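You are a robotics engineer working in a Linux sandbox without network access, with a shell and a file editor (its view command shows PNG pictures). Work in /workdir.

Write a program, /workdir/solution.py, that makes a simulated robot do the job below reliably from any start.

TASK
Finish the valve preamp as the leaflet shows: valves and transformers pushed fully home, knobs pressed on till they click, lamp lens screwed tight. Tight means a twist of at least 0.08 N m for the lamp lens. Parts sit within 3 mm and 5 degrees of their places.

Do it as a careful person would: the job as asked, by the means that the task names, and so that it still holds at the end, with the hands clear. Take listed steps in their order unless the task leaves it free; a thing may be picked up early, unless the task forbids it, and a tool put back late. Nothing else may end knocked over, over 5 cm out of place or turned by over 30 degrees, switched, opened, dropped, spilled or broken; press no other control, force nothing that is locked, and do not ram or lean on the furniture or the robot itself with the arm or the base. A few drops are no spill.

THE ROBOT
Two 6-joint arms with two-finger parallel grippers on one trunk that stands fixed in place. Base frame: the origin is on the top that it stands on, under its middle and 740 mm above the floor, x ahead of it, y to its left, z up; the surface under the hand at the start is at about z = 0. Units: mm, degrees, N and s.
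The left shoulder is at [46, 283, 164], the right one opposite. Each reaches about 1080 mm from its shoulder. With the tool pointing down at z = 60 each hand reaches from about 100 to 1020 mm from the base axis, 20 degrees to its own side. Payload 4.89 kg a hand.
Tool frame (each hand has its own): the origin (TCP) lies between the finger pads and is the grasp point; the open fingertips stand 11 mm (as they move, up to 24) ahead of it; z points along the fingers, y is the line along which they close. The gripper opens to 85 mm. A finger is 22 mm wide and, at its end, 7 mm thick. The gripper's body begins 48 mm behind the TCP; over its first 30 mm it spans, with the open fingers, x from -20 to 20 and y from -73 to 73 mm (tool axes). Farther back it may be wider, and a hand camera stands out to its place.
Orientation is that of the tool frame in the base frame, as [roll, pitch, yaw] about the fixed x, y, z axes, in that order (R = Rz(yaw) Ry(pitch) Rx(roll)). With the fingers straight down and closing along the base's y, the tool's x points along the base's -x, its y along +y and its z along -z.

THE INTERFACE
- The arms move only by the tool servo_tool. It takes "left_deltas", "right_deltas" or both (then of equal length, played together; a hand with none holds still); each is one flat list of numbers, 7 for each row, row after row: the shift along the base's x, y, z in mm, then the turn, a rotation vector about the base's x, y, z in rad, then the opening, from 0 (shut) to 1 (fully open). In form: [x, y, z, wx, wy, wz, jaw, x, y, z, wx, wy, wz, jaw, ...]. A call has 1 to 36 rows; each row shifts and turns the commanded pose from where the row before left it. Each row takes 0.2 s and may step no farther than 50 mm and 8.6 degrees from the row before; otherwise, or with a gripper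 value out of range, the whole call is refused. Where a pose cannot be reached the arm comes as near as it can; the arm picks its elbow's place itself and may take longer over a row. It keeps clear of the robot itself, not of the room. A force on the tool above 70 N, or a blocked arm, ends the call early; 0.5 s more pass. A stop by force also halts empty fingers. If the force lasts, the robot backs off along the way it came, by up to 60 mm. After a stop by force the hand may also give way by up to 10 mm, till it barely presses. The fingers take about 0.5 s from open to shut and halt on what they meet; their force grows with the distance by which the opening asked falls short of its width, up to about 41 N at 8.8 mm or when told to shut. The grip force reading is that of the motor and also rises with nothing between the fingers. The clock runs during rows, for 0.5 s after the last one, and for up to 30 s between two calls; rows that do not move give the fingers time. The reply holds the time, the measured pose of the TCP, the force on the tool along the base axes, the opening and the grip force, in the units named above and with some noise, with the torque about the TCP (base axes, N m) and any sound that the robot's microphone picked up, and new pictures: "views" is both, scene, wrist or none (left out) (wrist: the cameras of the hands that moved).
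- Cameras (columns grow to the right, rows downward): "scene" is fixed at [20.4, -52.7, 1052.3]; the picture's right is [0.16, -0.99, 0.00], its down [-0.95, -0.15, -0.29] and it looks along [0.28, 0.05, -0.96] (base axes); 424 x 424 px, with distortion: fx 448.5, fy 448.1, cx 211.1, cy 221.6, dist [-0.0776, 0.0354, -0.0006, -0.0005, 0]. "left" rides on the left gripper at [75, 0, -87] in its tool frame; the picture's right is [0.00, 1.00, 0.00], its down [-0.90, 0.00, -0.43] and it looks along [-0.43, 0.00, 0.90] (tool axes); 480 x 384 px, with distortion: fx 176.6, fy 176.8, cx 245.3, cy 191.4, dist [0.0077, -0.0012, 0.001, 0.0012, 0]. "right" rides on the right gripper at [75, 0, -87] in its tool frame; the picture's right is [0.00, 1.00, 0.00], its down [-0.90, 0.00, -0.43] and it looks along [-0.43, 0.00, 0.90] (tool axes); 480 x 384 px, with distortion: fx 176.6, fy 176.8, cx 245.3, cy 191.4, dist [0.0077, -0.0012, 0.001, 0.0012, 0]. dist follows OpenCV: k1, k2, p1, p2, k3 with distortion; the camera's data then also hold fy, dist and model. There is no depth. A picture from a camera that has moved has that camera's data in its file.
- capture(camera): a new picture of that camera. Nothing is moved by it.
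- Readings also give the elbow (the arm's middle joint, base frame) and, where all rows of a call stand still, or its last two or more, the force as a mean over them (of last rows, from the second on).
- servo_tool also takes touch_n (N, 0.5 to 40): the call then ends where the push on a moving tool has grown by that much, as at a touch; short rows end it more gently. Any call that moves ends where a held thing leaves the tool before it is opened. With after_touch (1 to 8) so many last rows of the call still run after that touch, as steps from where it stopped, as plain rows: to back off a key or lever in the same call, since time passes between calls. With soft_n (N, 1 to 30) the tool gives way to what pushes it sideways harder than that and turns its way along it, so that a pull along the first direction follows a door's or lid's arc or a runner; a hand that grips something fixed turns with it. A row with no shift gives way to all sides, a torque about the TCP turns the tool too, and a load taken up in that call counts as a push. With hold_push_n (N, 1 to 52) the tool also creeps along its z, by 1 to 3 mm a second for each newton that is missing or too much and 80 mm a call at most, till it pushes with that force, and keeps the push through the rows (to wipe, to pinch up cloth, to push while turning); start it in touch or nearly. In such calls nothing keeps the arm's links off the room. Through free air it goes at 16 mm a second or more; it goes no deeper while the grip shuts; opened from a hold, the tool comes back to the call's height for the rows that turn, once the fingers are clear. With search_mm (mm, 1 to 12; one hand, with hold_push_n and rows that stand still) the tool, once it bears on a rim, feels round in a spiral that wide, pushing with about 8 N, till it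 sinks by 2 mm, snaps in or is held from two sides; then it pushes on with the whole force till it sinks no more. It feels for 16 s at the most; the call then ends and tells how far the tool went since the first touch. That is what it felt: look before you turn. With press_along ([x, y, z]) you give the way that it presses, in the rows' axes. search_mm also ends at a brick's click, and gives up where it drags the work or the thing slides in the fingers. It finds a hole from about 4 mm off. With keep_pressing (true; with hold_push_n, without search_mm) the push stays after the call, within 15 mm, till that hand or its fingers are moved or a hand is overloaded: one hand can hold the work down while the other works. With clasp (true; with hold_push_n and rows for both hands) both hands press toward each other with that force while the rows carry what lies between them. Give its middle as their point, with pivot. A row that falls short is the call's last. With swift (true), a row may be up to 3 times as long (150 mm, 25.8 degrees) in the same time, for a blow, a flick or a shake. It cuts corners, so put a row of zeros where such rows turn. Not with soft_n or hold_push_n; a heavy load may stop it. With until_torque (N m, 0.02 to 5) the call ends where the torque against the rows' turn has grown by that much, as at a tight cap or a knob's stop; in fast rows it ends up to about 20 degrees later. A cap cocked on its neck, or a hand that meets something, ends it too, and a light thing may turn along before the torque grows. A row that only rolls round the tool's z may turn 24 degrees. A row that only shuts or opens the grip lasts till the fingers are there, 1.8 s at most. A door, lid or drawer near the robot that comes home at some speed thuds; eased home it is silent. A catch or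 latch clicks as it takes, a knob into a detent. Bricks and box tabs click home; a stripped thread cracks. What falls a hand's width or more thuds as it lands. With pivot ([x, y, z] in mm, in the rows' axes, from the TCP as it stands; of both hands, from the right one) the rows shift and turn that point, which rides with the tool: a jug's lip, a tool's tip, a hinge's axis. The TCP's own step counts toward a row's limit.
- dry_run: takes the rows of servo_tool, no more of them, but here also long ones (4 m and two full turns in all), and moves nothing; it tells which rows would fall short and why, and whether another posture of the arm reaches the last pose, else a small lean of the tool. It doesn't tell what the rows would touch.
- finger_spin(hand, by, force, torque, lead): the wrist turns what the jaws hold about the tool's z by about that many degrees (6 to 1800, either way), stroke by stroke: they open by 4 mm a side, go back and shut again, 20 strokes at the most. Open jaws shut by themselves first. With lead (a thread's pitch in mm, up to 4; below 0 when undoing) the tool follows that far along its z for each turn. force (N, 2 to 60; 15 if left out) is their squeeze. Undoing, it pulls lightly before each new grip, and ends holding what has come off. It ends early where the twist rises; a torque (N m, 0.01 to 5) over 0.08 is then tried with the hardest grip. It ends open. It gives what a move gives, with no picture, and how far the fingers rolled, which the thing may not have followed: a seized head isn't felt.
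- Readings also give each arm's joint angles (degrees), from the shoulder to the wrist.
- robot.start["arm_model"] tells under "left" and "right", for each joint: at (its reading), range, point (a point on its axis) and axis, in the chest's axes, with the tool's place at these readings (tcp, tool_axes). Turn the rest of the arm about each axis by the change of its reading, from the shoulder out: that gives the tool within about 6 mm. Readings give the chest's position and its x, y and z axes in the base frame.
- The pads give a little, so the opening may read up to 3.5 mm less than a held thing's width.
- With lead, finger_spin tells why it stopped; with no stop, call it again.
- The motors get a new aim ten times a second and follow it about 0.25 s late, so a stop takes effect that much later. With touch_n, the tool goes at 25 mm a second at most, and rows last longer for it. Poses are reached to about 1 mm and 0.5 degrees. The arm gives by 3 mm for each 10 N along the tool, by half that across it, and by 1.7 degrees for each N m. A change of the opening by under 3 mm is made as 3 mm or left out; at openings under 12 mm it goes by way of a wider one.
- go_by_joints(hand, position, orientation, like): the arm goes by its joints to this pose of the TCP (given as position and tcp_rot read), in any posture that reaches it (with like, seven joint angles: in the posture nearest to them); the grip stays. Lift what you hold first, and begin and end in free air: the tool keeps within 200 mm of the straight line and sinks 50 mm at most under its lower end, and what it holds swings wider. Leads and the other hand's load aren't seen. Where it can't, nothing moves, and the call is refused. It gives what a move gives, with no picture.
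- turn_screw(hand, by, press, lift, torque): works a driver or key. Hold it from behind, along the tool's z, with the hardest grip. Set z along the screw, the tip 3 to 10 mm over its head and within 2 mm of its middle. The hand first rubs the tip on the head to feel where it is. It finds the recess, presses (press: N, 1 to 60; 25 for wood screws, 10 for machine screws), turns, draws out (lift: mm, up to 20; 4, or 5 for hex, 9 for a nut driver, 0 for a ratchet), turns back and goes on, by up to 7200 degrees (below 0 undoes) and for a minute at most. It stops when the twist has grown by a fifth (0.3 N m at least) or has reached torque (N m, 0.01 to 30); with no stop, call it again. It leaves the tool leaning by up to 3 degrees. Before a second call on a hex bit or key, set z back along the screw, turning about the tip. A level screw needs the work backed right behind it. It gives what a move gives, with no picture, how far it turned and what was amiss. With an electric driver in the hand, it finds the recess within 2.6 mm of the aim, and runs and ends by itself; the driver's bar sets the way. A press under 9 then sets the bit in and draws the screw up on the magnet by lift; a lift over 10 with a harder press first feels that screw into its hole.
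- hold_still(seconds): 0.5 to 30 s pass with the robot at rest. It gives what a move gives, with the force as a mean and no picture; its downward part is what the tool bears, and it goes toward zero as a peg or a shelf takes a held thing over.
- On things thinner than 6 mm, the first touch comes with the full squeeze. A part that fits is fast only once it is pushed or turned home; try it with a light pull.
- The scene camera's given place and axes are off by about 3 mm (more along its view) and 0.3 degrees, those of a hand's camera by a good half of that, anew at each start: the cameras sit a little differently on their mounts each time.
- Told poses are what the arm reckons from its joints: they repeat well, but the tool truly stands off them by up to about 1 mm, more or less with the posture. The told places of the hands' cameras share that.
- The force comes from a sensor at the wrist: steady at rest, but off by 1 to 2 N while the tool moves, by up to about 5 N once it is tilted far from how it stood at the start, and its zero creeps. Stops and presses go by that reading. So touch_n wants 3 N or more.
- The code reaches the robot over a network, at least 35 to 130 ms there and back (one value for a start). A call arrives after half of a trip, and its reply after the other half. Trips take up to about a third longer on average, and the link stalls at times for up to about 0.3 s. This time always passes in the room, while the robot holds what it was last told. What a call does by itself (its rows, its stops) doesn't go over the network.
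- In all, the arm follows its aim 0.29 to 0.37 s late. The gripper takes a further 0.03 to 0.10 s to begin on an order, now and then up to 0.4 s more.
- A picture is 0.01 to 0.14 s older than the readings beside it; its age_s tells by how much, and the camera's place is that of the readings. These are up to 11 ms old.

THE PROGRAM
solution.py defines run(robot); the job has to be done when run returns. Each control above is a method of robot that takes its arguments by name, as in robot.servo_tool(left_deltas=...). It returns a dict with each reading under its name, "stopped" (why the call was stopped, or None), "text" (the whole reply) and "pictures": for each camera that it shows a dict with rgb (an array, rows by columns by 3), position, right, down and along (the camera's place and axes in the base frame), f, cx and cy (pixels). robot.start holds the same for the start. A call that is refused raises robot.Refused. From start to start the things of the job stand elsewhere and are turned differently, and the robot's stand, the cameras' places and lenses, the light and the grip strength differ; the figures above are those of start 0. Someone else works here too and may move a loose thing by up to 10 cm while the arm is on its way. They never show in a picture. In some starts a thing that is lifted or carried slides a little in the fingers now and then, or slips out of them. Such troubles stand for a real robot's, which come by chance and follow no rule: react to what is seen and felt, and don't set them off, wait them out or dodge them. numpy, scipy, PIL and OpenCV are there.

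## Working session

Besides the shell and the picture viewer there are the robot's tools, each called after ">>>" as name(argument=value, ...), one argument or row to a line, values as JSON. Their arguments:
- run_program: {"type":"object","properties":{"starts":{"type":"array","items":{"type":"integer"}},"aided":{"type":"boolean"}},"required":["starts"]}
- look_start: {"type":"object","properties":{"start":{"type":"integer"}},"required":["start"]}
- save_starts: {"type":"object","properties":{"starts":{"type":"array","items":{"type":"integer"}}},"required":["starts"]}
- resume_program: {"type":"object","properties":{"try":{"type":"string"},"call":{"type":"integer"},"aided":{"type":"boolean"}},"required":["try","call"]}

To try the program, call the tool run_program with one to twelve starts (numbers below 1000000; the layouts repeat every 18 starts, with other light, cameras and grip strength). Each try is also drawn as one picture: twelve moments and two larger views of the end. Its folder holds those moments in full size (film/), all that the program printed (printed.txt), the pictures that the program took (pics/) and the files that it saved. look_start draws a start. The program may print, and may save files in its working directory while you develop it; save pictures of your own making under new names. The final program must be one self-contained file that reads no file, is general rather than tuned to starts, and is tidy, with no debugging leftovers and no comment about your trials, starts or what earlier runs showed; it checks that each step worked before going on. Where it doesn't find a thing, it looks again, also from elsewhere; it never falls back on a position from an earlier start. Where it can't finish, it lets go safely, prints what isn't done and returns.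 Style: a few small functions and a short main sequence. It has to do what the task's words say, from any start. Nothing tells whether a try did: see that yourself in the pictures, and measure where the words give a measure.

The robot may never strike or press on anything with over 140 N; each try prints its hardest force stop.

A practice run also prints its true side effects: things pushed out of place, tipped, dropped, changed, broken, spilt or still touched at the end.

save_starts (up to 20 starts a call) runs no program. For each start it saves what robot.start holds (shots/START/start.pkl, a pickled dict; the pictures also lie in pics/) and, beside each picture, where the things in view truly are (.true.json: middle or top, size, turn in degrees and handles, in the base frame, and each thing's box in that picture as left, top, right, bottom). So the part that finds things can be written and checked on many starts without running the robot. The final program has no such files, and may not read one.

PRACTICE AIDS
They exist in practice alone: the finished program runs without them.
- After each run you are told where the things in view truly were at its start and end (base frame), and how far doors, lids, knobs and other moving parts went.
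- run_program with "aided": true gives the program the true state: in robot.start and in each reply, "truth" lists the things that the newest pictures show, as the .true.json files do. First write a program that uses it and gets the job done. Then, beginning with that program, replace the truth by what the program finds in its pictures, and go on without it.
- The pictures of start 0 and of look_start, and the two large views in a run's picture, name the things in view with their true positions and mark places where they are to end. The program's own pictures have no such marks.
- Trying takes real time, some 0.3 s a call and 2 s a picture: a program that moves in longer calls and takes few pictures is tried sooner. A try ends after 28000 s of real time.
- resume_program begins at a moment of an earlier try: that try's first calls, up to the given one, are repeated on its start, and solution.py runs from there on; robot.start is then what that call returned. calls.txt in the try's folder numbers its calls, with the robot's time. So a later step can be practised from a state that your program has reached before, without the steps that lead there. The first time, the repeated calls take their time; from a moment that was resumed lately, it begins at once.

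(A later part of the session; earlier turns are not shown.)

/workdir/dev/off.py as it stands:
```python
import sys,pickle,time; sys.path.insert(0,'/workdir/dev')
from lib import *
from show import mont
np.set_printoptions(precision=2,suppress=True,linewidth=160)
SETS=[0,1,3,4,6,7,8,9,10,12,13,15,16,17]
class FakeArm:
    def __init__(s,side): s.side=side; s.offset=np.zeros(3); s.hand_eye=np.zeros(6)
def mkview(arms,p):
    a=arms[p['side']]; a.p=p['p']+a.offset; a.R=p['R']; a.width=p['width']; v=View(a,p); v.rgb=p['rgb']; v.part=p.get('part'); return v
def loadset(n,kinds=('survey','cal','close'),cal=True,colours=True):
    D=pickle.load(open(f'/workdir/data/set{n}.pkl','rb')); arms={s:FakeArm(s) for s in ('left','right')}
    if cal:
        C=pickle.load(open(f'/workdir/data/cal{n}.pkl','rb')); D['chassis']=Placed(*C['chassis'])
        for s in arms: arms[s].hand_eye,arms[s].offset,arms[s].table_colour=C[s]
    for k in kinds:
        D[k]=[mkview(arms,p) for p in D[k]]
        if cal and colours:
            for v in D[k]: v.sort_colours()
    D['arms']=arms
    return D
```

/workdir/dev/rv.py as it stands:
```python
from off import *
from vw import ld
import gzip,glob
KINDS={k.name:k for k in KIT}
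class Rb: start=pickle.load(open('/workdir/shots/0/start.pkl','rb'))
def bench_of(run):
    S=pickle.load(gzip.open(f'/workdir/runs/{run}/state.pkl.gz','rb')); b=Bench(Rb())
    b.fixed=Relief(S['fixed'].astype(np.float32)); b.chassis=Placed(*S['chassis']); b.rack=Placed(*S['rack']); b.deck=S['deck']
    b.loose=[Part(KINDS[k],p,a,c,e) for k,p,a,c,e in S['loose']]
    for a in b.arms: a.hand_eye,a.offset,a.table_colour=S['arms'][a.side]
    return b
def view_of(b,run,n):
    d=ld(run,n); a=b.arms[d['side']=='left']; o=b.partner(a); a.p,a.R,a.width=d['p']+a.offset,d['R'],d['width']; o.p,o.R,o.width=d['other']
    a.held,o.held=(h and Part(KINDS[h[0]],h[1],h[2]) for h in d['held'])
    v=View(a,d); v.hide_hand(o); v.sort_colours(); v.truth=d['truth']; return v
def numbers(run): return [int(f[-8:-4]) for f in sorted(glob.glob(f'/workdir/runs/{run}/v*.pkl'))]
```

```bash
cd /workdir; cat src/70*.py src/75*.py
```

```text
# ---------------------------------------------------------------- keeping track of the bench

DOWN = np.diag([-1.0, 1.0, -1.0])
SWEEP = [(590, 340), (590, 200), (590, 60), (425, 60), (425, 200), (425, 340), (285, 340), (285, 200), (285, 60),
         (145, 60), (145, 200), (65, 130)]      # where the camera goes, mirrored for the right arm
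WORK_AREA = np.array([370.0, -20]), (350, 400)


@lru_cache(3)
def relief_of(fixed, chassis, rack, loose, fitted):
    furniture = [thing.at(tops) for thing, tops in ((chassis, CHASSIS_TOPS), (rack, RACK_TOPS)) if thing]
    return fixed.plus(*furniture, *[part.skin for part in loose], *[chassis.at(part.skin) for part in fitted])


def surroundings(stands, unknown):
    """The robot's own body, the leaflets' stands, the wall behind them, and a guess for what is still unseen."""
    relief = Relief().plus(ROBOT_TOPS, *[stand.at(STAND_TOPS) for stand in stands])
    x, y = np.indices(Relief.SIZE) + Relief.CORNER[:, None, None]
    heights = np.maximum(relief.heights, np.where(np.abs(y) > 520, max(unknown, 150), unknown).astype(np.float32))
    heights[x > max([stand.position[0] + 105 for stand in stands], default=690)] = 1100
    return Relief(heights)


class Bench:
    """What is known about the bench, and the looking that keeps it up to date."""

    def __init__(self, robot):
        self.robot, self.arms = robot, [Arm(robot, "right"), Arm(robot, "left")]
        for arm in self.arms:
            arm.shunned = self.partner(arm).upper_arm(*self.partner(arm).rest)
        self.fixed = surroundings([], 230)
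        self.chassis = self.rack = self.deck = None
        self.loose, self.fitted = [], {}      # fitted parts are kept by seat, in the chassis's frame
        self.mapped = False                   # all parts were found once, so all else is known not to belong to the job
        self.sweep_shifts = itertools.cycle([(0, 0, 0), (-35, 30, 0), (20, -45, -20)])
        self.astray = set()                   # the kinds of which a part has been dropped or lost sight of

    def relief(self, *without):
        loose = tuple(part for part in self.loose if part not in without)
        return relief_of(self.fixed, self.chassis, self.rack, loose, tuple(self.fitted.values()))

    def partner(self, arm):
        return self.arms[1 - self.arms.index(arm)]

    def go(self, arm, p, R, then=()):
        """Travel to a pose if there is a way to it, and on from it; tell whether there was."""
        for poses in routes(self.relief(), arm, p, R):
            if arm.can_follow(poses + list(then)):
                arm.trail.append([(arm.p, arm.R)] + poses)
                arm.follow(poses)
                return True
        return False

    def park(self, arm):
        """Go to rest; where there is no direct way, first go back along the way that the arm came."""
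        while np.linalg.norm(arm.p - arm.rest[0]) > 10 and not self.go(arm, *arm.rest):
            if arm.held or not arm.trail:
                raise Setback(f"the {arm.side} arm has no way to its rest")
            poses = arm.trail.pop()
            arm.follow(poses[np.argmin([np.linalg.norm(p - arm.p) for p, _ in poses])::-1])
        arm.trail = []

    def park_both(self):
        for arm in sorted(self.arms, key=lambda arm: -arm.sign * arm.p[1])[::-1]:
            self.park(arm)

    def picture(self, arm):
        view = View(arm, self.robot.capture(camera=arm.side)["pictures"][arm.side])
        view.hide_hand(self.partner(arm))
        if arm.held:
            view.hide(arm.held.moved(arm.p, arm.R).skin[::50])
        if arm.table_colour is not None:
            view.sort_colours()
        return view

    def look(self, arm, target, count=3, sights=(CAMERA_SIGHT,)):
        """Pictures of a place from several sides."""
        self.park(self.partner(arm))
        if arm.opening < FULL_OPENING and not arm.held:
            arm.shift(Z * next(rise for rise in range(0, 400, 20) if fits(self.relief(), arm.p + rise * Z, arm.R, FULL_OPENING, 8)))
            arm.grip(FULL_OPENING)
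        poses, views = list(viewpoints(self.relief(), arm, target, sights)), []

        def merit(pose):
            sight = target - pose[0] - pose[1] @ CAMERA_MOUNT
            novelty = sum(min(angle(sight, target - view.origin), 45) ** 0.5 for view in views)
            return novelty - pose[0][2] / 150 - abs(arm.roll(*pose) - arm.roll(arm.p, arm.R)) / 500
        while poses and len(views) < count:
            poses.sort(key=merit)
            if self.go(arm, *poses.pop()):
                views.append(self.picture(arm))
        return views

    def sweep(self):
        """Pictures of the whole bench from above, each time from other places."""
        views, shift = [], next(self.sweep_shifts)
        for arm in self.arms:
            self.park(self.partner(arm))
            for x, y in SWEEP:
                camera = np.add((x, y, 377.0), shift) * (1, arm.sign, 1)
                R = turn(Z, 130 * -arm.sign) @ DOWN if x > 500 else DOWN
                if self.go(arm, camera - R @ CAMERA_MOUNT, R):
                    if arm.opening < FULL_OPENING:
                        arm.grip(FULL_OPENING)
                    views.append(self.picture(arm))
        return views

    def calibrate_hand(self, arm):
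        """Learn how this hand's camera sits; give the chassis's place as this arm reckons it."""
        self.park(self.partner(arm))
        sights = [(0, -135, -Z), (50, -45, -Z), (-50, 45, -Z), (0, 135, -Z),
                  (-30, 0, unit(0.45 * X - Z)), (30, 0, unit(-0.45 * arm.sign * Y - Z))]
        poses = [aimed(arm, self.chassis.at((20, y, DECK_TOP)), 200, roll, z) for y, roll, z in sights]
        views = [self.picture(arm) for pose in poses if self.go(arm, *pose)]
        arm.hand_eye, chassis = calibrate(views, self.chassis)
        return views, chassis

    def get_bearings(self):
        """Find the chassis and the furniture, calibrate both cameras on the sockets, and take stock."""
        for arm in self.arms:
            if not in_free_air(self.relief(), arm, arm.p, arm.R):
                above = np.r_[arm.p[:2], max(arm.p[2], 320)]
                arm.follow([(above, arm.R), (np.minimum(above, (560, np.inf, np.inf)), arm.R)])
        views = self.sweep()
        for arm in self.arms:
            arm.table_colour = table_colour([view for view in views if view.arm is arm])
        for view in views:
            view.sort_colours()
        score, chassis = find_deck(views, Placed(350 * X, 0), bare_deck(), 400)
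        if score < 0.35:
            raise Setback("the chassis was not found")
        self.chassis, self.fixed = chassis, surroundings(find_stands(views), 120)
        (_, left), (close, self.chassis) = (self.calibrate_hand(arm) for arm in self.arms[::-1])
        self.arms[1].shift_reckoning(self.chassis.position - left.position)
        self.deck = fine_detail(close, grid(self.chassis.at(DECK_TOP * Z), DECK_HALF, 1, self.chassis.axes), 1)
        for view in views:
            view.place(view.arm.hand_eye)
        self.take_stock(views)

    def take_stock(self, views):
        """Find the furniture, the parts that are still loose, and whatever else is in the way."""
        self.rack = find_rack(views)
        around = self.fixed if self.mapped else surroundings(find_stands(views), 0)
        self.loose = racked_parts(views, self.rack)
        for kind in KIT:
            if self.missing(kind) > 0:
                for part in self.candidates(kind, views, around, *WORK_AREA, 2 * self.missing(kind) + 3):
                    if self.missing(kind) > 0 and part.seen and not self.taken(kind, around).widened(3).at(part.position):
                        self.loose.append(part)
        if not self.mapped:
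            self.fixed = around.plus(other_things(views, self.ground(around).plus(*[part.skin for part in self.loose])))
            self.mapped = not self.lost()

    def ground(self, fixed):
        return relief_of(fixed, self.chassis, self.rack, (), tuple(self.fitted.values()))

    def taken(self, kind, fixed):
        """Where no further part of this kind can lie. Only one that has gone astray may be on the chassis."""
        built = relief_of(fixed, self.chassis, None, (), tuple(self.fitted.values())).heights > 60 * (kind in self.astray)
        return Relief(np.float32(built | (fixed.heights > 0))).plus(*[part.skin for part in self.loose])

    def candidates(self, kind, views, fixed, middle, half, count):
        """The likeliest further parts of this kind in this area, best first."""
        ground, taken = self.ground(fixed), self.taken(kind, fixed)
        parts = [part for part in loose_parts(kind, views, ground, taken, middle, half, count) if not taken.at(part.position)]
        if kind in self.astray:
            parts = [any_way_up(part, views, ground) for part in parts]
        return sorted(parts, key=lambda part: -part.score)

    def missing(self, kind):
        return KIT[kind] - sum(part.kind is kind for part in [*self.loose, *self.fitted.values()])

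    def lost(self):
        return {kind for kind in KIT if self.missing(kind) > 0}

    def survey(self):
        views = self.sweep()
        self.find_chassis(views)
        self.take_stock(views)

    def chassis_in(self, views):
        """Where these pictures show the chassis, or None."""
        for view, part in itertools.product(views, self.fitted.values()):
            view.hide(self.chassis.at(part.skin[::50]))
        deck = grid(self.chassis.at(DECK_TOP * Z), DECK_HALF, 1, self.chassis.axes)
        shown = np.max([view.sample(view.clear, deck) for view in views], 0)
        score, chassis = match_deck(views, self.chassis, self.deck * shown, 1, 6, np.arange(-2.05, 2.1, 0.1))
        if score < 0.4 and len(views) > 2:
            score, chassis = find_deck(views, self.chassis, self.deck, 130)
        return chassis if score > 0.35 else None

    def find_chassis(self, views):
        chassis = self.chassis_in(views) if views else None
        if chassis is None:
            raise Setback("the chassis was not found")
        if chassis.gap(self.chassis) > 1.5:
            self.chassis = chassis

    def check_chassis(self, arm):
        """Glance at the chassis, and look at it from all sides if it seems to have moved."""
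        middle = self.chassis.at(DECK_TOP * Z)
        views = self.look(arm, middle, 1)
        chassis = views and self.chassis_in(views)
        if not chassis or chassis.gap(self.chassis) > 2.5:
            self.find_chassis(views + self.look(arm, middle, 3))

    def inspect(self, arm, part):
        """Look closely at a loose part and its neighbours, and note how they lie."""
        views = self.look(arm, part.position, 3, SIDELONG) or self.look(self.partner(arm), part.position, 3, SIDELONG)
        self.loose.remove(part)
        if not views:
            raise Setback(f"there is no view of the {part.kind.name}")
        if np.linalg.norm(part.position - self.rack.position) < 200:
            score, rack = settle_on_table(RACK, self.rack.position, self.rack.axes, views, 2)
            self.rack = rack if score > 0.15 else self.rack
        for k, other in enumerate(self.loose):
            if np.linalg.norm(other.position - part.position) < 110 and not other.inspected:
                fit = fit_part(other.kind, other.position, other.axes, views, 2)
                self.loose[k] = fit if fit.seen else other
        best = fit_part(part.kind, part.position, part.axes, views, 2.5)
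        if part.kind in self.astray:
            best = any_way_up(best, views, self.ground(self.fixed))
        for half, count in ((16, 2), (72, 3), (144, 3)):
            best = max([best] + self.candidates(part.kind, views, self.fixed, part.position, (half, half), count), key=lambda fit: fit.score)
            if best.seen:
                moved = np.linalg.norm(best.position - part.position)
                self.loose.append(replace(best, inspected=moved < 40, doubted=part.doubted and moved < 4))
                return
        raise Setback(f"the {part.kind.name} is not where it was")


# ---------------------------------------------------------------- choosing what to do

TWIST = 25      # a plug's pins meet their holes every 45 degrees, so it is twisted this far either way


@dataclass
class Way:
    """One handling of a part. Without a finisher, it is only carried, or slid by the shift, to where there is room."""
    arm: Arm
    part: Part
    grasp: Grasp
    finisher: Arm = None
    shift: np.ndarray = None


def seated(kind, seat):
    """A part that is home, in the chassis's frame."""
    return Part(kind, np.r_[(SOCKETS | POSTS)[seat], kind.home + kind.length / 2], UPRIGHT)


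def can_reach(relief, arm, grasp):
    """Whether the arm gets from its rest to this grasp. Poses at which the robot is in its own way are remembered."""
    key = tuple(np.r_[grasp.p / 25, 4 * grasp.R.ravel()].round())
    if key in arm.barred or not all(reaches(relief, arm, p, grasp.R) for p in (grasp.p, grasp.before)):
        return False
    for poses in itertools.islice(routes(relief, arm, grasp.before, grasp.R), 2):
        if arm.can_follow(poses + [(grasp.p, grasp.R)]):
            arm.barred.discard(key)
            return True
        arm.barred.add(key)
    return False


def finishers(bench, kind, seat):
    """The arms that can bring such a part home, with reach to spare if any can."""
    home = seated(kind, seat).moved(bench.chassis.position, bench.chassis.axes)
    relief, grasp = bench.relief(), end_grasp(home, Y)
    for height in (170, 80):
        arms = [arm for arm in bench.arms if any(can_reach(relief, arm, replace(grasp, p=p, R=R, back=height))
                                                 for p, R in placings(relief, arm, gripped(home, grasp.p, grasp.R), home.at(0), 0, TWIST))]
        if arms:
            return arms
    raise Setback(f"no hand reaches {seat}")


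def direct_ways(bench, part, arms, least):
    """Ways to take a part straight to its seat. One that lies is passed from hand to hand to set it upright."""
    relief = bench.relief(part)
    if not part.kind.pins and np.ptp(relief.at(part.skin)) > 1:      # it may stand askew
        return
    for grasp, finisher in itertools.product(grasps(relief, part, least), arms):
        arm = finisher if part.standing else bench.partner(finisher)
        if grasp.direct and can_reach(relief, arm, grasp) \
                and (part.standing or any(meetings(relief, arm, finisher, gripped(part, grasp.p, grasp.R)))):
            yield Way(arm, part, grasp, finisher)


def clearing_ways(bench, part, least):
    """Ways to get a part out of a tight place."""
    relief = bench.relief(part)
    for grasp, arm in itertools.product(grasps(relief, part, least), bench.arms):
        if can_reach(relief, arm, grasp):
            yield Way(arm, part, grasp)
    for plain in (True, False):
        for (hold, shift), arm in itertools.product(drags(relief, part, plain), bench.arms):
            if reaches(relief, arm, hold.p + shift, hold.R) and can_reach(relief, arm, hold):
                yield Way(arm, part, hold, shift=shift)


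def blockers(bench, part):
    """The neighbours without which this part could be got at."""
    for other in bench.loose:
        if other is not part and np.linalg.norm(other.position - part.position) < 120:
            relief = bench.relief(part, other)
            if grasps(relief, part, 3) or drags(relief, part, True) or drags(relief, part, False):
                yield other


def ways(bench, kind, arms):
    """All ways to get on with a part of this kind, the safest first."""
    parts = sorted((part for part in bench.loose if part.kind is kind), key=lambda part: not part.inspected)
    parts = [part for part in parts if bench.chassis.covers(part.position)] or parts
    for least in (3, 2, 1):
        for part in parts:
            yield from direct_ways(bench, part, arms, least)
        for part in parts:
            yield from clearing_ways(bench, part, least)
        for part in parts:
            for other in blockers(bench, part):
                yield from clearing_ways(bench, other, least)
```

```bash
cd /workdir; cat src/8*.py src/9*.py; cat dev/log.py dev/exp_head.py dev/sub.py dev/sm.sh
```

```text
# ---------------------------------------------------------------- handling the parts

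def close_in(bench, way):
    """Bring the open hand to just short of a part and see that it is still there; give how far off it is."""
    arm, part, grasp = way.arm, way.part, way.grasp
    bench.park(bench.partner(arm))
    arm.grip(grasp.opening)
    if not bench.go(arm, grasp.before, grasp.R):
        raise Setback(f"there is no way to the {part.kind.name}")
    arm.settle(grasp.before, grasp.R)
    spread = (2, 2, 0, 0, 0, 0) if part.standing else (2, 0, 2, 0, 3, 0)
    fit = Part(part.kind, *refine(part.kind.fine, part.position, part.axes, [bench.picture(arm)], spread))
    if not part.doubted and (fit.colour < 0.1 or np.linalg.norm(fit.position - part.position) > 5):
        part.inspected, part.doubted = False, True
        raise Setback(f"the {part.kind.name} seems to have moved")
    return fit.position - part.position


def take(arm, part, grasp):
    """Go from just short of a part to round it, and shut the fingers on it."""
    blocked = arm.feel(grasp.p, grasp.R, 6) and np.linalg.norm(arm.p - grasp.p) > 3
    if not blocked:
        arm.grip(0)
    if blocked or not -4.5 < arm.width - grasp.width < 2.5:
        arm.grip(grasp.opening)
        arm.follow([(grasp.before, grasp.R)], 15)
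        raise Setback(f"the {arm.side} hand did not get the {part.kind.name}")
    arm.held = gripped(part, arm.p, arm.R)


def pick_up(bench, way):
    arm, part, grasp = way.arm, way.part, way.grasp
    close_in(bench, way)
    part.inspected = False
    take(arm, part, grasp)
    bench.loose.remove(part)
    aside = arm.p + way_out(bench.relief(), part, grasp) + Z
    arm.follow([(aside, arm.R), (aside + 40 * Z, arm.R)], 8)


def slide(bench, way):
    """Press the fingertips on the back of a lying part and draw it along the table."""
    arm, part, hold = way.arm, way.part, way.grasp
    close_in(bench, way)
    part.inspected = False
    if not arm.feel(hold.p + 6 * hold.R[:, 2], hold.R, 3) or np.linalg.norm(arm.p - hold.p) > 6:
        arm.shift(50 * Z)
        raise Setback(f"the fingers missed the {part.kind.name}")
    start = arm.p
    arm.press(6, arm.still(2) + arm.rows([(start + way.shift, arm.R)], 4.3, 5))
    part.position = part.position + 0.9 * (arm.p - start) * (1, 1, 0)
    bench.loose[bench.loose.index(part)] = replace(part)
    arm.shift(50 * Z, 8)


def bring_over(bench, arm, places, tilts=(0,), twist=0):
    """Carry the held part to just above the first of these places that will do; give the pose at which it rests there."""
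    bench.park(bench.partner(arm))
    for tilt, place in itertools.product(tilts, places):
        for p, R in placings(bench.relief(), arm, arm.held, place, tilt, twist)[:4]:
            if bench.go(arm, p + 45 * Z, R, [(p, R)]):
                return p, R
    raise Setback(f"the {arm.side} arm can't bring the {arm.held.kind.name} to its place")


def let_go(arm):
    part, arm.held = arm.held.moved(arm.p, arm.R), None
    arm.grip(arm.width + 10)
    return replace(part, inspected=False)


def put_down(bench, arm):
    """Set the held part on a free spot of the table: a knob or the lens as nearly upright, a plug as nearly level as can be."""
    tilts = (90, -90, 75, -75, 60, -60, 105, -105, 120, -120, 0) if arm.held.kind.pins else (0, 90, -90, 180)
    p, R = bring_over(bench, arm, free_spots(bench.relief())[:40:4], tilts)
    arm.feel(p - 10 * Z, R, 4, step=2.5)
    bench.loose.append(let_go(arm))


def hand_over(bench, giver, taker):
    """Pass a part that is held from the side to the other hand, which takes it from the top."""
    for pose, grasp in itertools.islice(meetings(bench.relief(), giver, taker, giver.held), 0, 40, 5):
        taker.grip(grasp.opening)
        if bench.go(giver, *pose) and bench.go(taker, grasp.before - 50 * grasp.R[:, 2], grasp.R, [(grasp.p, grasp.R)]):
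            break
    else:
        raise Setback("the hands can't meet")
    part = giver.held.moved(giver.p, giver.R)
    grasp = end_grasp(part, grasp.R[:, 1])
    taker.settle(grasp.before, grasp.R)
    take(taker, part, grasp)
    let_go(giver)
    giver.shift(-80 * giver.R[:, 2])


def fetch(bench, kind, seat):
    """Get a part of this kind into a hand that can take it to the seat, making room first if need be."""
    bench.park_both()
    arms = finishers(bench, kind, seat)
    for _ in range(16):
        way = next(ways(bench, kind, arms), None)
        if way is None:
            break
        if not way.part.inspected:
            bench.inspect(way.arm, way.part)
        elif way.finisher:
            pick_up(bench, way)
            if way.finisher is not way.arm:
                hand_over(bench, way.arm, way.finisher)
            return way.finisher
        elif way.shift is None:
            pick_up(bench, way)
            put_down(bench, way.arm)
        else:
            slide(bench, way)
        bench.park_both()
    raise Setback(f"there is no way to get at a {kind.name}")


# ---------------------------------------------------------------- fitting the parts

FUNNEL = 2.9      # the radius and depth of the cone in which a plug's spigot feels its hole


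def find_hole(relief, arm, p, R):
    """Dip the held part onto its seat, where the hole most likely is, until it sinks in; give the tool's height at a miss."""
    def distances(q):
        return np.linalg.norm((places - q)[:, :2], axis=1)
    places = np.array([p] + [q for q in grid(p, (8, 8), 0.5).reshape(-1, 3) if fits(relief, q + 10 * Z, R, arm.width, 1)])
    beside = places[np.abs(distances(p) - 4).argmin()]
    arm.settle(beside + 40 * Z, R)
    arm.feel(beside, R, 4, step=2)
    dips, top = [arm.p], arm.p[2]
    for _ in range(30 if arm.held.kind.pins else 6):
        misfit = (distances(p) / 5) ** 2 + sum((np.maximum(FUNNEL - distances(q), 0) - top + q[2]) ** 2 for q in dips)
        lifted, over = (np.r_[q[:2], top + 3] for q in (arm.p, places[misfit.argmin()]))
        arm.feel(over - 8 * Z, R, 4, step=1.6, via=(lifted, lifted, over, over))
        dips, top = dips + [arm.p], max(top, arm.p[2])
        if not arm.held.kind.pins and arm.p[2] > top - 2.1:      # a long plug would pivot in the fingers
            arm.press(8, arm.still(3), search_mm=5)
        if arm.p[2] < top - 2.1:
            return top
    raise Setback(f"the {arm.held.kind.name} did not find its seat")


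def twist_in(arm, p, R, top):
    """With its spigot in the socket, twist a plug to and fro until its pins drop in."""
    for by in (TWIST, -TWIST, TWIST + 8, -TWIST - 8):
        lever = np.r_[(p + R @ arm.held.at(0) - arm.p)[:2], 0]
        arm.press(6, arm.still(1) + arm.rows([(arm.p, turn(Z, by) @ R)], 1, 2), until_torque=0.15, pivot=lever.tolist())
        arm.press(8, arm.still(5))
        if arm.p[2] < top - 6:
            return
    raise Setback(f"the pins of the {arm.held.kind.name} did not go in")


def click_home(bench, arm, part):
    """Let go of a part that stands in its seat, and press on its top with the shut fingers until it clicks."""
    let_go(arm)
    p = part.at(part.kind.length) + tip_reach(0) * Z
    arm.back_off(p[2] + 25 - arm.p[2])
    arm.grip(0)
    for force in (32, 48):
        arm.settle(p + 15 * Z, arm.R)
        arm.feel(p - 2 * Z, arm.R, 4, step=2)
        clicked = "snap" in arm.press(force, arm.still(12))["text"]
        height = arm.p[2] - p[2]
        arm.back_off(40)
        if clicked:
            return
    if abs(height) > 2:
        bench.loose.append(part)
        raise Setback(f"the {part.kind.name} did not click home")


def free_turn(relief, arm, p, R, opening):
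    """How far the open hand can roll back and forth from this pose."""
    def clear(degrees):
        rolled = R @ turn(Z, degrees)
        return fits(relief, p, rolled, opening, 2) and reaches(relief, arm, p, rolled)
    return [max(itertools.takewhile(clear, range(0, 65 * sign, 5 * sign)), key=abs, default=0) for sign in (-1, 1)]


def screw_in(bench, arm, p, R):
    """Turn the lens down its thread, in strokes that keep the fingers clear of its neighbours, until it is tight."""
    back, forth = free_turn(bench.relief(), arm, p, R, arm.width + 11)
    start = turn(-Z, back) @ R
    find_hole(bench.relief(), arm, p + (R - start) @ arm.held.position, start)
    centre, arm.held, turned = arm.p, None, 0
    while turned < 2000:
        reply = arm.note(arm.robot.finger_spin(hand=arm.side, by=forth - back, force=20, torque=0.13, lead=1.2))
        arm.opening, turned = arm.width, turned + forth - back
        if "rose to the torque" in reply["text"] and turned > 600:      # sooner, it could only have caught on something
            return
        arm.follow([(centre - min(turned / 300, 3.5) * Z, start)])
    raise Setback("the lens does not get tight")


def fit_home(bench, arm, seat):
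    """Bring the held part over its seat and push or screw it home."""
    bench.check_chassis(arm)
    part = seated(arm.held.kind, seat).moved(bench.chassis.position, bench.chassis.axes)
    p, R = bring_over(bench, arm, [part.at(0)], twist=TWIST)
    if part.kind is LENS:
        screw_in(bench, arm, p, R)
    else:
        top = find_hole(bench.relief(), arm, p, R)
        if part.kind.pins:
            twist_in(arm, p, R, top)
        else:
            arm.press(8, arm.still(8))
        click_home(bench, arm, part)
    bench.fitted[seat] = seated(part.kind, seat)


def recover(bench):
    """Empty the hands safely, and look for whatever has been lost."""
    for arm in bench.arms:
        if arm.held:
            put_down(bench, arm)
    if bench.lost():
        bench.astray |= bench.lost()
        bench.survey()


# ---------------------------------------------------------------- the job

LEAFLET = [(TALL, "RECTIFIER"), (SHORT, "DRIVER"), (SHORT, "OUTPUT"), (METAL, "GAIN A"), (METAL, "GAIN B"),
           (RED, "MIC IN"), (BLUE, "LINE OUT"), (KNOB, "first shaft"), (KNOB, "second shaft"), (KNOB, "third shaft"),
           (LENS, "POWER")]


def persist(bench, step, tries=10):
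    """Do a step; after a setback, put things in order and try again."""
    for attempt in range(tries):
        try:
            if attempt and bench.rack:
                recover(bench)
            return step()
        except (Setback, bench.robot.Refused) as why:
            print(f"Setback: {why}")
    raise Setback("too many setbacks")


def run(robot):
    bench = Bench(robot)
    try:
        persist(bench, bench.get_bearings, 2)
        for kind, seat in LEAFLET:
            persist(bench, lambda: fit_home(bench, fetch(bench, kind, seat), seat))
    except Setback:
        print("Not done:", ", ".join(f"{kind.name} ({seat})" for kind, seat in LEAFLET if seat not in bench.fitted))
    for arm in bench.arms:
        with suppress(Setback, robot.Refused):
            if arm.held:
                put_down(bench, arm)
    with suppress(Setback, robot.Refused):
        bench.park_both()
import time, gzip, traceback
LOG=open('log.txt','w'); DRY=open('dry.txt','w'); T0=time.time(); NOW={'t':0,'n':0,'truth':[],'pics':[]}
def L(*a): print('%4d %4d'%(NOW['n'],NOW['t']),*a,file=LOG,flush=True)
def v(x,d=1): return '('+' '.join(f'{a:.{d}f}' for a in np.ravel(x))+')'
def tru(part):
    c=[t for t in NOW['truth'] if t.get('centre') and t['name'].split()[-1] in ('valve','module','knob','lens')]
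    if not c: return ''
    t=min(c,key=lambda t:np.linalg.norm(part.position-t['centre'])); return f"err{v(part.position-t['centre'])} tilt{t.get('tilt')}"
def foot(sd,r):
    a=BENCH[0].arms[sd=='left']
    return (r[sd+'_position']+a.offset+a.R@a.held.at(0))[2]-BENCH[0].chassis.position[2] if a.held else 0
class Spy:
    def __init__(s,r): s.r=r; s.start=r.start; s.Refused=r.Refused
    def __getattr__(s,k):
        def f(**kw):
            r=getattr(s.r,k)(**kw); NOW['n']+=1; NOW['t']=r.get('time_s',NOW['t'])
            if k=='capture': NOW['truth']=r.get('truth',[])
            extra=[l for l in r['text'].split('\n') if not l.startswith(('left','right','chest','time_s','stops so far','hardest press'))]
            if k=='dry_run':
                bad='every row is in reach' not in r['text']; NOW['dry']=NOW.get('dry',0)+bad
                if bad: print(NOW['n'],r['text'][:150].replace('\n',' '),file=DRY,flush=True)
            elif NOW.get('dips') is not None and 'touch_n' in kw: NOW['dips'].append(r[list(kw)[0].split('_')[0]+'_position'][2]-NOW['p'][2])
            elif k!='capture' and (extra or 'hold_push_n' in kw):
                sd=kw.get('hand') or list(kw)[0].split('_')[0]
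                L('  ',sd[0],v(r[sd+'_position']),'F',v(r[sd+'_contact_force']),'w',r[sd+'_width'],'P%s'%kw.get('hold_push_n',''),('foot %.1f'%foot(sd,r)),' / '.join(extra).replace("; the commanded pose now lies on the row's line, as far along as the tool got",'').replace('the force on the tool changed by as much as was asked','touch').replace('; the commanded pose is now the measured one','')[:230])
            return r
        return f
def wrap(owner,name,pre=None,post=None):
    f=owner[name] if isinstance(owner,dict) else getattr(owner,name)
    def g(*a,**k):
        if pre: pre(*a,**k)
        r=f(*a,**k)
        if post: post(r,*a,**k)
        return r
    owner.__setitem__(name,g) if isinstance(owner,dict) else setattr(owner,name,g)
G=globals()
def state(b):
    P=lambda p:(p.kind.name,p.position,p.axes,p.colour,p.edge)
    return dict(chassis=(b.chassis.position,b.chassis.yaw),rack=(b.rack.position,b.rack.yaw),fixed=b.fixed.heights.astype(np.float16),deck=b.deck,
        loose=[P(p) for p in b.loose],fitted={},arms={a.side:(a.hand_eye,a.offset,a.table_colour) for a in b.arms})
def p_(p): return f"{p.kind.name[:5]}{v(p.position,0)} ax{v(p.axis,2)} c{p.colour:.2f} e{p.edge:.2f}"
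def stock(r,b,views):
    L('stock chassis',v(b.chassis.position),round(b.chassis.yaw,2),'rack',v(b.rack.position),'off',v(b.arms[1].offset),len(b.loose),'; '.join(p.kind.name[:3]+v(p.position,0) for p in b.loose))
    pickle.dump(state(b),gzip.open('state.pkl.gz','wb'))
wrap(Bench,'take_stock',post=stock)
wrap(Bench,'inspect',post=lambda r,b,a,p:L('inspect',a.side[0],p_(b.loose[-1]),'moved',v(b.loose[-1].position-p.position),tru(b.loose[-1])))
_vi=View.__init__
def vi(s,arm,pic):
    _vi(s,arm,pic)
    if arm.table_colour is not None and SAVE:
        s.n=NOW['n']; o=BENCH[0].partner(arm)
        pickle.dump(dict(pic,rgb=cv2.imencode('.png',pic['rgb'])[1],p=arm.p-arm.offset,R=arm.R,width=arm.width,side=arm.side,other=(o.p,o.R,o.width),truth=NOW['truth'],
            held=[h and (h.kind.name,h.position,h.axes) for h in (arm.held,o.held)],fitted=len(BENCH[0].fitted)),open(f"v{NOW['n']:04d}.pkl",'wb'))
View.__init__=vi; BENCH=[]; SAVE=True
wrap(Bench,'__init__',post=lambda r,b,robot:BENCH.append(b))
def way_(b,w):
    g=w.grasp; L('WAY',w.arm.side[0],p_(w.part),f"room{g.room(b.relief(w.part))} lean{angle(g.R[:,2],-Z):.0f} at{(g.p-w.part.at(0))@w.part.axis:.0f} open{g.opening:.0f}",'fin '+w.finisher.side[0] if w.finisher else 'carry' if w.shift is None else 'slide'+v(w.shift,0))
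wrap(G,'close_in',pre=way_,post=lambda r,b,w:L(' last look',v(r),'c%.2f e%.2f'%NOW['fit'][2:],tru(w.part)))
wrap(G,'refine',post=lambda r,*a,**k:NOW.update(fit=r))
wrap(G,'take',post=lambda r,a,p,g:L(' take',a.side[0],'w',a.width,'of',round(g.width,1),'miss',v(a.p-g.p),'F',v(a.force),'held',v(a.held.position),v(a.held.axis,2)))
def fh0(rel,a,p,R):
    BENCH[0].picture(a); NOW['dips']=[]; NOW['p']=p; L(' seat',a.side[0],'roll %d'%a.roll(p,R),'w',a.width,tru(a.held.moved(a.p,a.R)))
def fh1(r,rel,a,p,R): L(' hole at',v(a.p-p),'tool',v((a.p-p)@R),'dips',len(NOW['dips']),v(NOW['dips'][-9:])); NOW['dips']=None
wrap(G,'find_hole',pre=fh0,post=fh1)
wrap(G,'put_down',post=lambda r,b,a:L(' put down',p_(b.loose[-1])))
wrap(G,'match_deck',post=lambda r,*a:NOW.update(deck=r[0]))
wrap(Bench,'chassis_in',post=lambda r,b,views:L(' chassis',len(views),'score %.2f'%NOW['deck'],r and (v(r.position-b.chassis.position),'gap %.1f'%r.gap(b.chassis))))
wrap(G,'fit_home',post=lambda r,b,a,s:L(' HOME',''))
wrap(G,'fetch',pre=lambda b,k,s:L('=====',k.name,s,'real %d'%(time.time()-T0),'dry',NOW.get('dry')))
wrap(G,'any_way_up',post=lambda r,p,v_,g:None if p.kind.pins else L(' any way',p_(r)))
wrap(G,'recover',pre=lambda b:L('RECOVER'))
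_si=Setback.__init__
def si(s,m): _si(s,m); L('!!! SETBACK',m,v(NOW['dips']) if NOW.get('dips') else ''); NOW['dips']=None
Setback.__init__=si
_run=run
def run(robot):
    try: _run(Spy(robot))
    except Exception: L(traceback.format_exc()); raise
    L('end real %d'%(time.time()-T0))
import pickle
np.set_printoptions(precision=2, suppress=True)
DOWN = np.diag([-1.0, 1.0, -1.0])
def st(a, r=None, tag=''):
    extra = [l for l in r['text'].split('\n') if not l.startswith(('left', 'right', 'chest', 'time_s'))] if r else ''
    print(tag, a.p, 'F', a.force, 'w', a.width, extra)
def truth(robot, *names):
    r = robot.capture(camera='scene')
    return [t for t in r.get('truth', []) if any(n in t['name'] for n in names)]
def goto(a, p, R, h=None):
    p = np.array(p, float); h = max(a.p[2], p[2], h or 0)
    up = lambda q: np.r_[q[:2], h]
    a.follow(a.swing((up(a.p), a.R), (up(p), R)) + [(p, R)])
def park0(a):
    p = np.r_[(a.base + 430 * heading(a.sign * 55.0))[:2], 380]
    goto(a, p, a.rolled(p, -Z, 0))
def snap(a, name=None):
    r = a.robot.capture(camera=a.side)
    pic = dict(r['pictures'][a.side], p=a.p, R=a.R, width=a.width, side=a.side)
    if name: pickle.dump(pic, open(name + '.pkl', 'wb'))
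    return pic, r.get('truth', [])
def sub(f,a,b):
    import glob
    f,=glob.glob(f'/workdir/src/{f}*.py'); s=open(f).read(); assert s.count(a)==1,(f,a,s.count(a)); open(f,'w').write(s.replace(a,b))
def cut(f,a,b,new):
    import glob
    f,=glob.glob(f'/workdir/src/{f}*.py'); s=open(f).read(); i=s.index(a); j=s.index(b,i) if b else len(s); open(f,'w').write(s[:i]+new+s[j:])
#!/bin/bash
# compact log: sm.sh run_folder [from_call] [to_call]
awk -v a=${2:-0} -v b=${3:-99999} '$1>=a && $1<=b' /workdir/runs/$1/log.txt | grep -v -E "P32 .*snap|P6 foot|fingers rolled: 1[0-9][0-9]|w 0.0 P foot 0.0 stopped in row 1[01] |  chassis 1 score 0.[5-9]" | sed -e 's/ glass valve//; s/ax(0.00 0.00 1.00)//; s/ax(-0.00 0.00 1.00)//; s/ax(0.00 -0.00 1.00)//' | cut -c1-${W:-170}
```

```bash
cd /workdir; for s in 7 8 11 12 13 14; do echo "== $s"; ls runs/032_start$s | head -5 | tr '\n' ' '; tail -2 runs/032_start$s/log.txt | cut -c1-200; done; cat dev/t_stuck.py; cat dev/t_plan.py
```

```text
== 7
calls.txt dry.txt film film.png log.txt == 8
calls.txt dry.txt film film.png log.txt == 11
dry.txt log.txt pics printed.txt solution.py == 12
calls.txt dry.txt film film.png log.txt == 13
dry.txt log.txt pics printed.txt solution.py == 14
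dry.txt log.txt pics printed.txt solution.py from rv import *
import lib
run,n=sys.argv[1],int(sys.argv[2])
b=bench_of(run); v=view_of(b,run,n); a=v.arm
tr=[t for t in v.truth]
print(a.side,a.p,a.R[:,2],a.roll(a.p,a.R),'other',b.partner(a).p)
rel=b.relief()
print('reaches',reaches(rel,a,a.p,a.R), 'links',a.links(a.p,a.R) is not None)
for h in range(60,460,40):
    p=np.r_[a.p[:2],h]; l=a.links(p,a.R); pts=hand_points(round(a.width))
    print(h,l is not None and (round(rel.headroom(l,50)),round(np.linalg.norm(np.r_[l,[p-120*a.R[:,2]]][:,None]-a.shunned,axis=-1).min())),[round(rel.headroom(p+pts@a.R.T,m)) for m in (20,8)])
print([len(r) for r in routes(rel,a,*a.rest)])
from off import *
import gzip, lib
class Rb: start=pickle.load(open('/workdir/shots/0/start.pkl','rb'))
KINDS={k.name:k for k in KIT}
Arm.can_follow=lambda s,poses: True
def follow(s,poses,step=0): s.p,s.R=poses[-1]
Arm.follow=follow; Arm.settle=lambda s,p,R:None
def load(n):
    S=pickle.load(gzip.open(f'/workdir/data/state{n}.pkl.gz','rb')); b=Bench(Rb())
    h=S['fixed'].astype(np.float32); h[:330,800:1000]=0; b.fixed=Relief(h).plus(ROBOT_TOPS)
    b.chassis=Placed(*S['chassis']); b.rack=Placed(*S['rack']); b.loose=[Part(KINDS[k],p,a,c,e) for k,p,a,c,e in S['loose']]
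    return b
def tell(w,b):
    g=w.grasp; rel=b.relief(w.part)
    return f"{w.part.kind.name[:3]}@{w.part.position[0]:.0f},{w.part.position[1]:.0f} {w.arm.side[0]} room{g.room(rel)} lean{angle(g.R[:,2],-Z):.0f}"+(f" slide{w.shift[:2].round()}" if w.shift is not None else '')
if __name__=='__main__':
  for n in map(int,sys.argv[1:]):
    b=load(n); out=[]; t=time.time(); worst=0
    for kind,seat in LEAFLET:
        for k in range(8):
            for a in b.arms: a.held=None; a.width=85; b.park(a)
            t1=time.time(); fin=finishers(b,kind,seat); w=next(ways(b,kind,fin),None); worst=max(worst,time.time()-t1)
            if w is None: out.append(f'NO WAY {kind.name} {[a.side for a in fin]}'); b.loose.remove(next(p for p in b.loose if p.kind is kind)); break
            s=tell(w,b); b.loose.remove(w.part); a=w.arm; a.p,a.R=w.grasp.p+40*Z,w.grasp.R; a.width=w.grasp.width
            if w.shift is not None: out.append(s); b.loose.append(w.part.moved(.9*w.shift)); continue
            a.held=gripped(w.part,w.grasp.p,w.grasp.R); wo=way_out(b.relief(),w.part,w.grasp)
            if w.finisher is None:
                p,R=bring_over(b,a,free_spots(b.relief())[:40:4],(90,-90) if w.part.kind.pins else (0,))
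                b.loose.append(a.held.moved(p,R)); out.append(s+f' carry{p[:2].round()}'+(f' out{wo[:2].round()}' if wo.any() else '')); continue
            f=w.finisher
            if f is not a:
                g=next((g for pose,g in meetings(b.relief(),a,f,a.held) if can_reach(b.relief(),f,g) and b.go(a,*pose)),None)
                if g is None: out.append('NO MEETING'); break
                f.held=gripped(a.held.moved(a.p,a.R),g.p,g.R); f.p,f.R,f.width=g.p,g.R,g.width; a.held=None; a.p=a.p-80*a.R[:,2]
            try:
                p,R=bring_over(b,f,[b.chassis.at(seated(kind,seat).at(0))],twist=TWIST); r=min(room(b.relief(),p,turn(Z,d)@R,f.width+10) for d in (-25,0,25))
                if r<5: out.append(f'{seat} room{r}')
                if kind in (TALL,RED):
                    q,S=bring_over(b,f,free_spots(b.relief())[:40:4],(90,-90,75,-75,60,-60)); out.append(f'lay{angle(S[:,2],-Z):.0f}')
                if kind is LENS: out.append(f'turn{free_turn(b.relief(),f,p,R,f.width+11)}')
            except Setback as e: out.append(str(e))
            if w.grasp.cost>3.5 or wo.any(): out.append(s+(f' out{wo[:2].round()}' if wo.any() else ''))
            if f.side=='left': out.append('L:'+seat)
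            break
        else: out.append('LOOP')
        b.fitted[seat]=seated(kind,seat)
    print(n,f'{time.time()-t:.0f}s/{worst:.0f}',' | '.join(out),flush=True)
```

```bash
cd /workdir; dev/sm.sh 032_start2 | grep -E "=====|SETBACK|seat|RECOVER|stock" | cut -c1-150 | head -60; tail -12 runs/032_start2/dry.txt; free -m; df -h /workdir | tail -1
```

```text
 114  245 stock chassis (298.6 255.2 0.2) 0.23 rack (318.6 -45.0 0.0) off (-1.3 -0.5 -1.0) 11 tal(414 -45 62); blu(325 -165 17); red(215 76 18); sho(1
 114  245 ===== tall RECTIFIER real 1150 dry 1
 164  355  seat r roll -32 w 42.9 err(-0.5 0.7 0.7) tilt1
 182  392 ===== short DRIVER real 1312 dry 16
 239  514  seat l roll 47 w 28.4 err(-1.1 -1.0 1.5) tilt1
 260  561 ===== short OUTPUT real 1545 dry 16
 381  832  seat r roll 5 w 28.4 err(-1.3 0.7 0.5) tilt1
 397  865 ===== metal valve GAIN A real 1913 dry 16
 474  987  seat l roll 1 w 25.5 err(0.1 -0.8 0.3) tilt0
 498 1047 ===== metal valve GAIN B real 2127 dry 39
 554 1171  seat l roll 0 w 25.5 err(0.2 -1.1 0.7) tilt0
 575 1219 ===== red transformer MIC IN real 2294 dry 39
 626 1328  seat l roll 19 w 34.3 err(-0.2 -0.7 1.9) tilt1
 646 1370 ===== blue transformer LINE OUT real 2479 dry 39
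 773 1674  seat l roll 2 w 34.3 err(-0.1 -0.6 0.1) tilt0
 791 1713 ===== knob first shaft real 2784 dry 42
 813 1720 !!! SETBACK no hand reaches first shaft 
 813 1720 RECOVER
 813 1720 ===== knob first shaft real 2803 dry 62
 813 1720 !!! SETBACK no hand reaches first shaft 
 813 1720 RECOVER
 813 1720 ===== knob first shaft real 2803 dry 62
 813 1720 !!! SETBACK no hand reaches first shaft 
 813 1720 RECOVER
 813 1720 ===== knob first shaft real 2804 dry 62
 813 1720 !!! SETBACK no hand reaches first shaft 
 813 1720 RECOVER
 813 1720 ===== knob first shaft real 2804 dry 62
 813 1720 !!! SETBACK no hand reaches first shaft 
 813 1720 RECOVER
 813 1720 ===== knob first shaft real 2804 dry 62
 813 1720 !!! SETBACK no hand reaches first shaft 
 813 1720 RECOVER
 813 1720 ===== knob first shaft real 2804 dry 62
 813 1720 !!! SETBACK no hand reaches first shaft 
 813 1720 RECOVER
 813 1720 ===== knob first shaft real 2804 dry 62
 813 1720 !!! SETBACK no hand reaches first shaft 
 813 1720 RECOVER
 813 1720 ===== knob first shaft real 2805 dry 62
 813 1720 !!! SETBACK no hand reaches first shaft 
 813 1720 RECOVER
 813 1720 ===== knob first shaft real 2805 dry 62
 813 1720 !!! SETBACK no hand reaches first shaft 
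 813 1720 !!! SETBACK too many setbacks 
802 left hand would fall short: row 17 (row 17: the arm would meet the robot's body; short by 60.0 mm and 0.0 degrees; no clear posture reaches the last p
803 left hand would fall short: row 17 (row 17: the arm would meet the robot's body; short by 60.0 mm and 0.0 degrees; no clear posture reaches the last p
804 left hand would fall short: row 17 (row 17: the arm would meet the robot's body; short by 66.0 mm and 0.0 degrees; no clear posture reaches the last p
805 left hand would fall short: row 17 (row 17: the arm would meet the robot's body; short by 66.0 mm and 0.0 degrees; no clear posture reaches the last p
806 left hand would fall short: row 19 (row 19: the arm would meet the robot's body; short by 65.0 mm and 0.0 degrees; no clear posture reaches the last p
807 left hand would fall short: row 19 (row 19: the arm would meet the robot's body; short by 65.0 mm and 0.0 degrees; no clear posture reaches the last p
808 left hand would fall short: row 21 (row 21: the arm would meet the robot's body; short by 65.0 mm and 0.0 degrees; no clear posture reaches the last p
809 left hand would fall short: row 21 (row 21: the arm would meet the robot's body; short by 65.0 mm and 0.0 degrees; no clear posture reaches the last p
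810 left hand would fall short: row 22 (row 22: the arm would meet the robot's body; short by 62.0 mm and 0.0 degrees; no clear posture reaches the last p
811 left hand would fall short: row 22 (row 22: the arm would meet the robot's body; short by 62.0 mm and 0.0 degrees; no clear posture reaches the last p
812 left hand would fall short: row 24 (row 24: the arm would meet the robot's body; short by 37.0 mm and 0.0 degrees; no clear posture reaches the last p
813 left hand would fall short: row 24 (row 24: the arm would meet the robot's body; short by 36.0 mm and 0.0 degrees; no clear posture reaches the last p
               total        used        free      shared  buff/cache   available
Mem:            3984         368        3439          13         407        3616
Swap:              0           0           0
/dev/vda        252G  5.0G   77G   7% /
```

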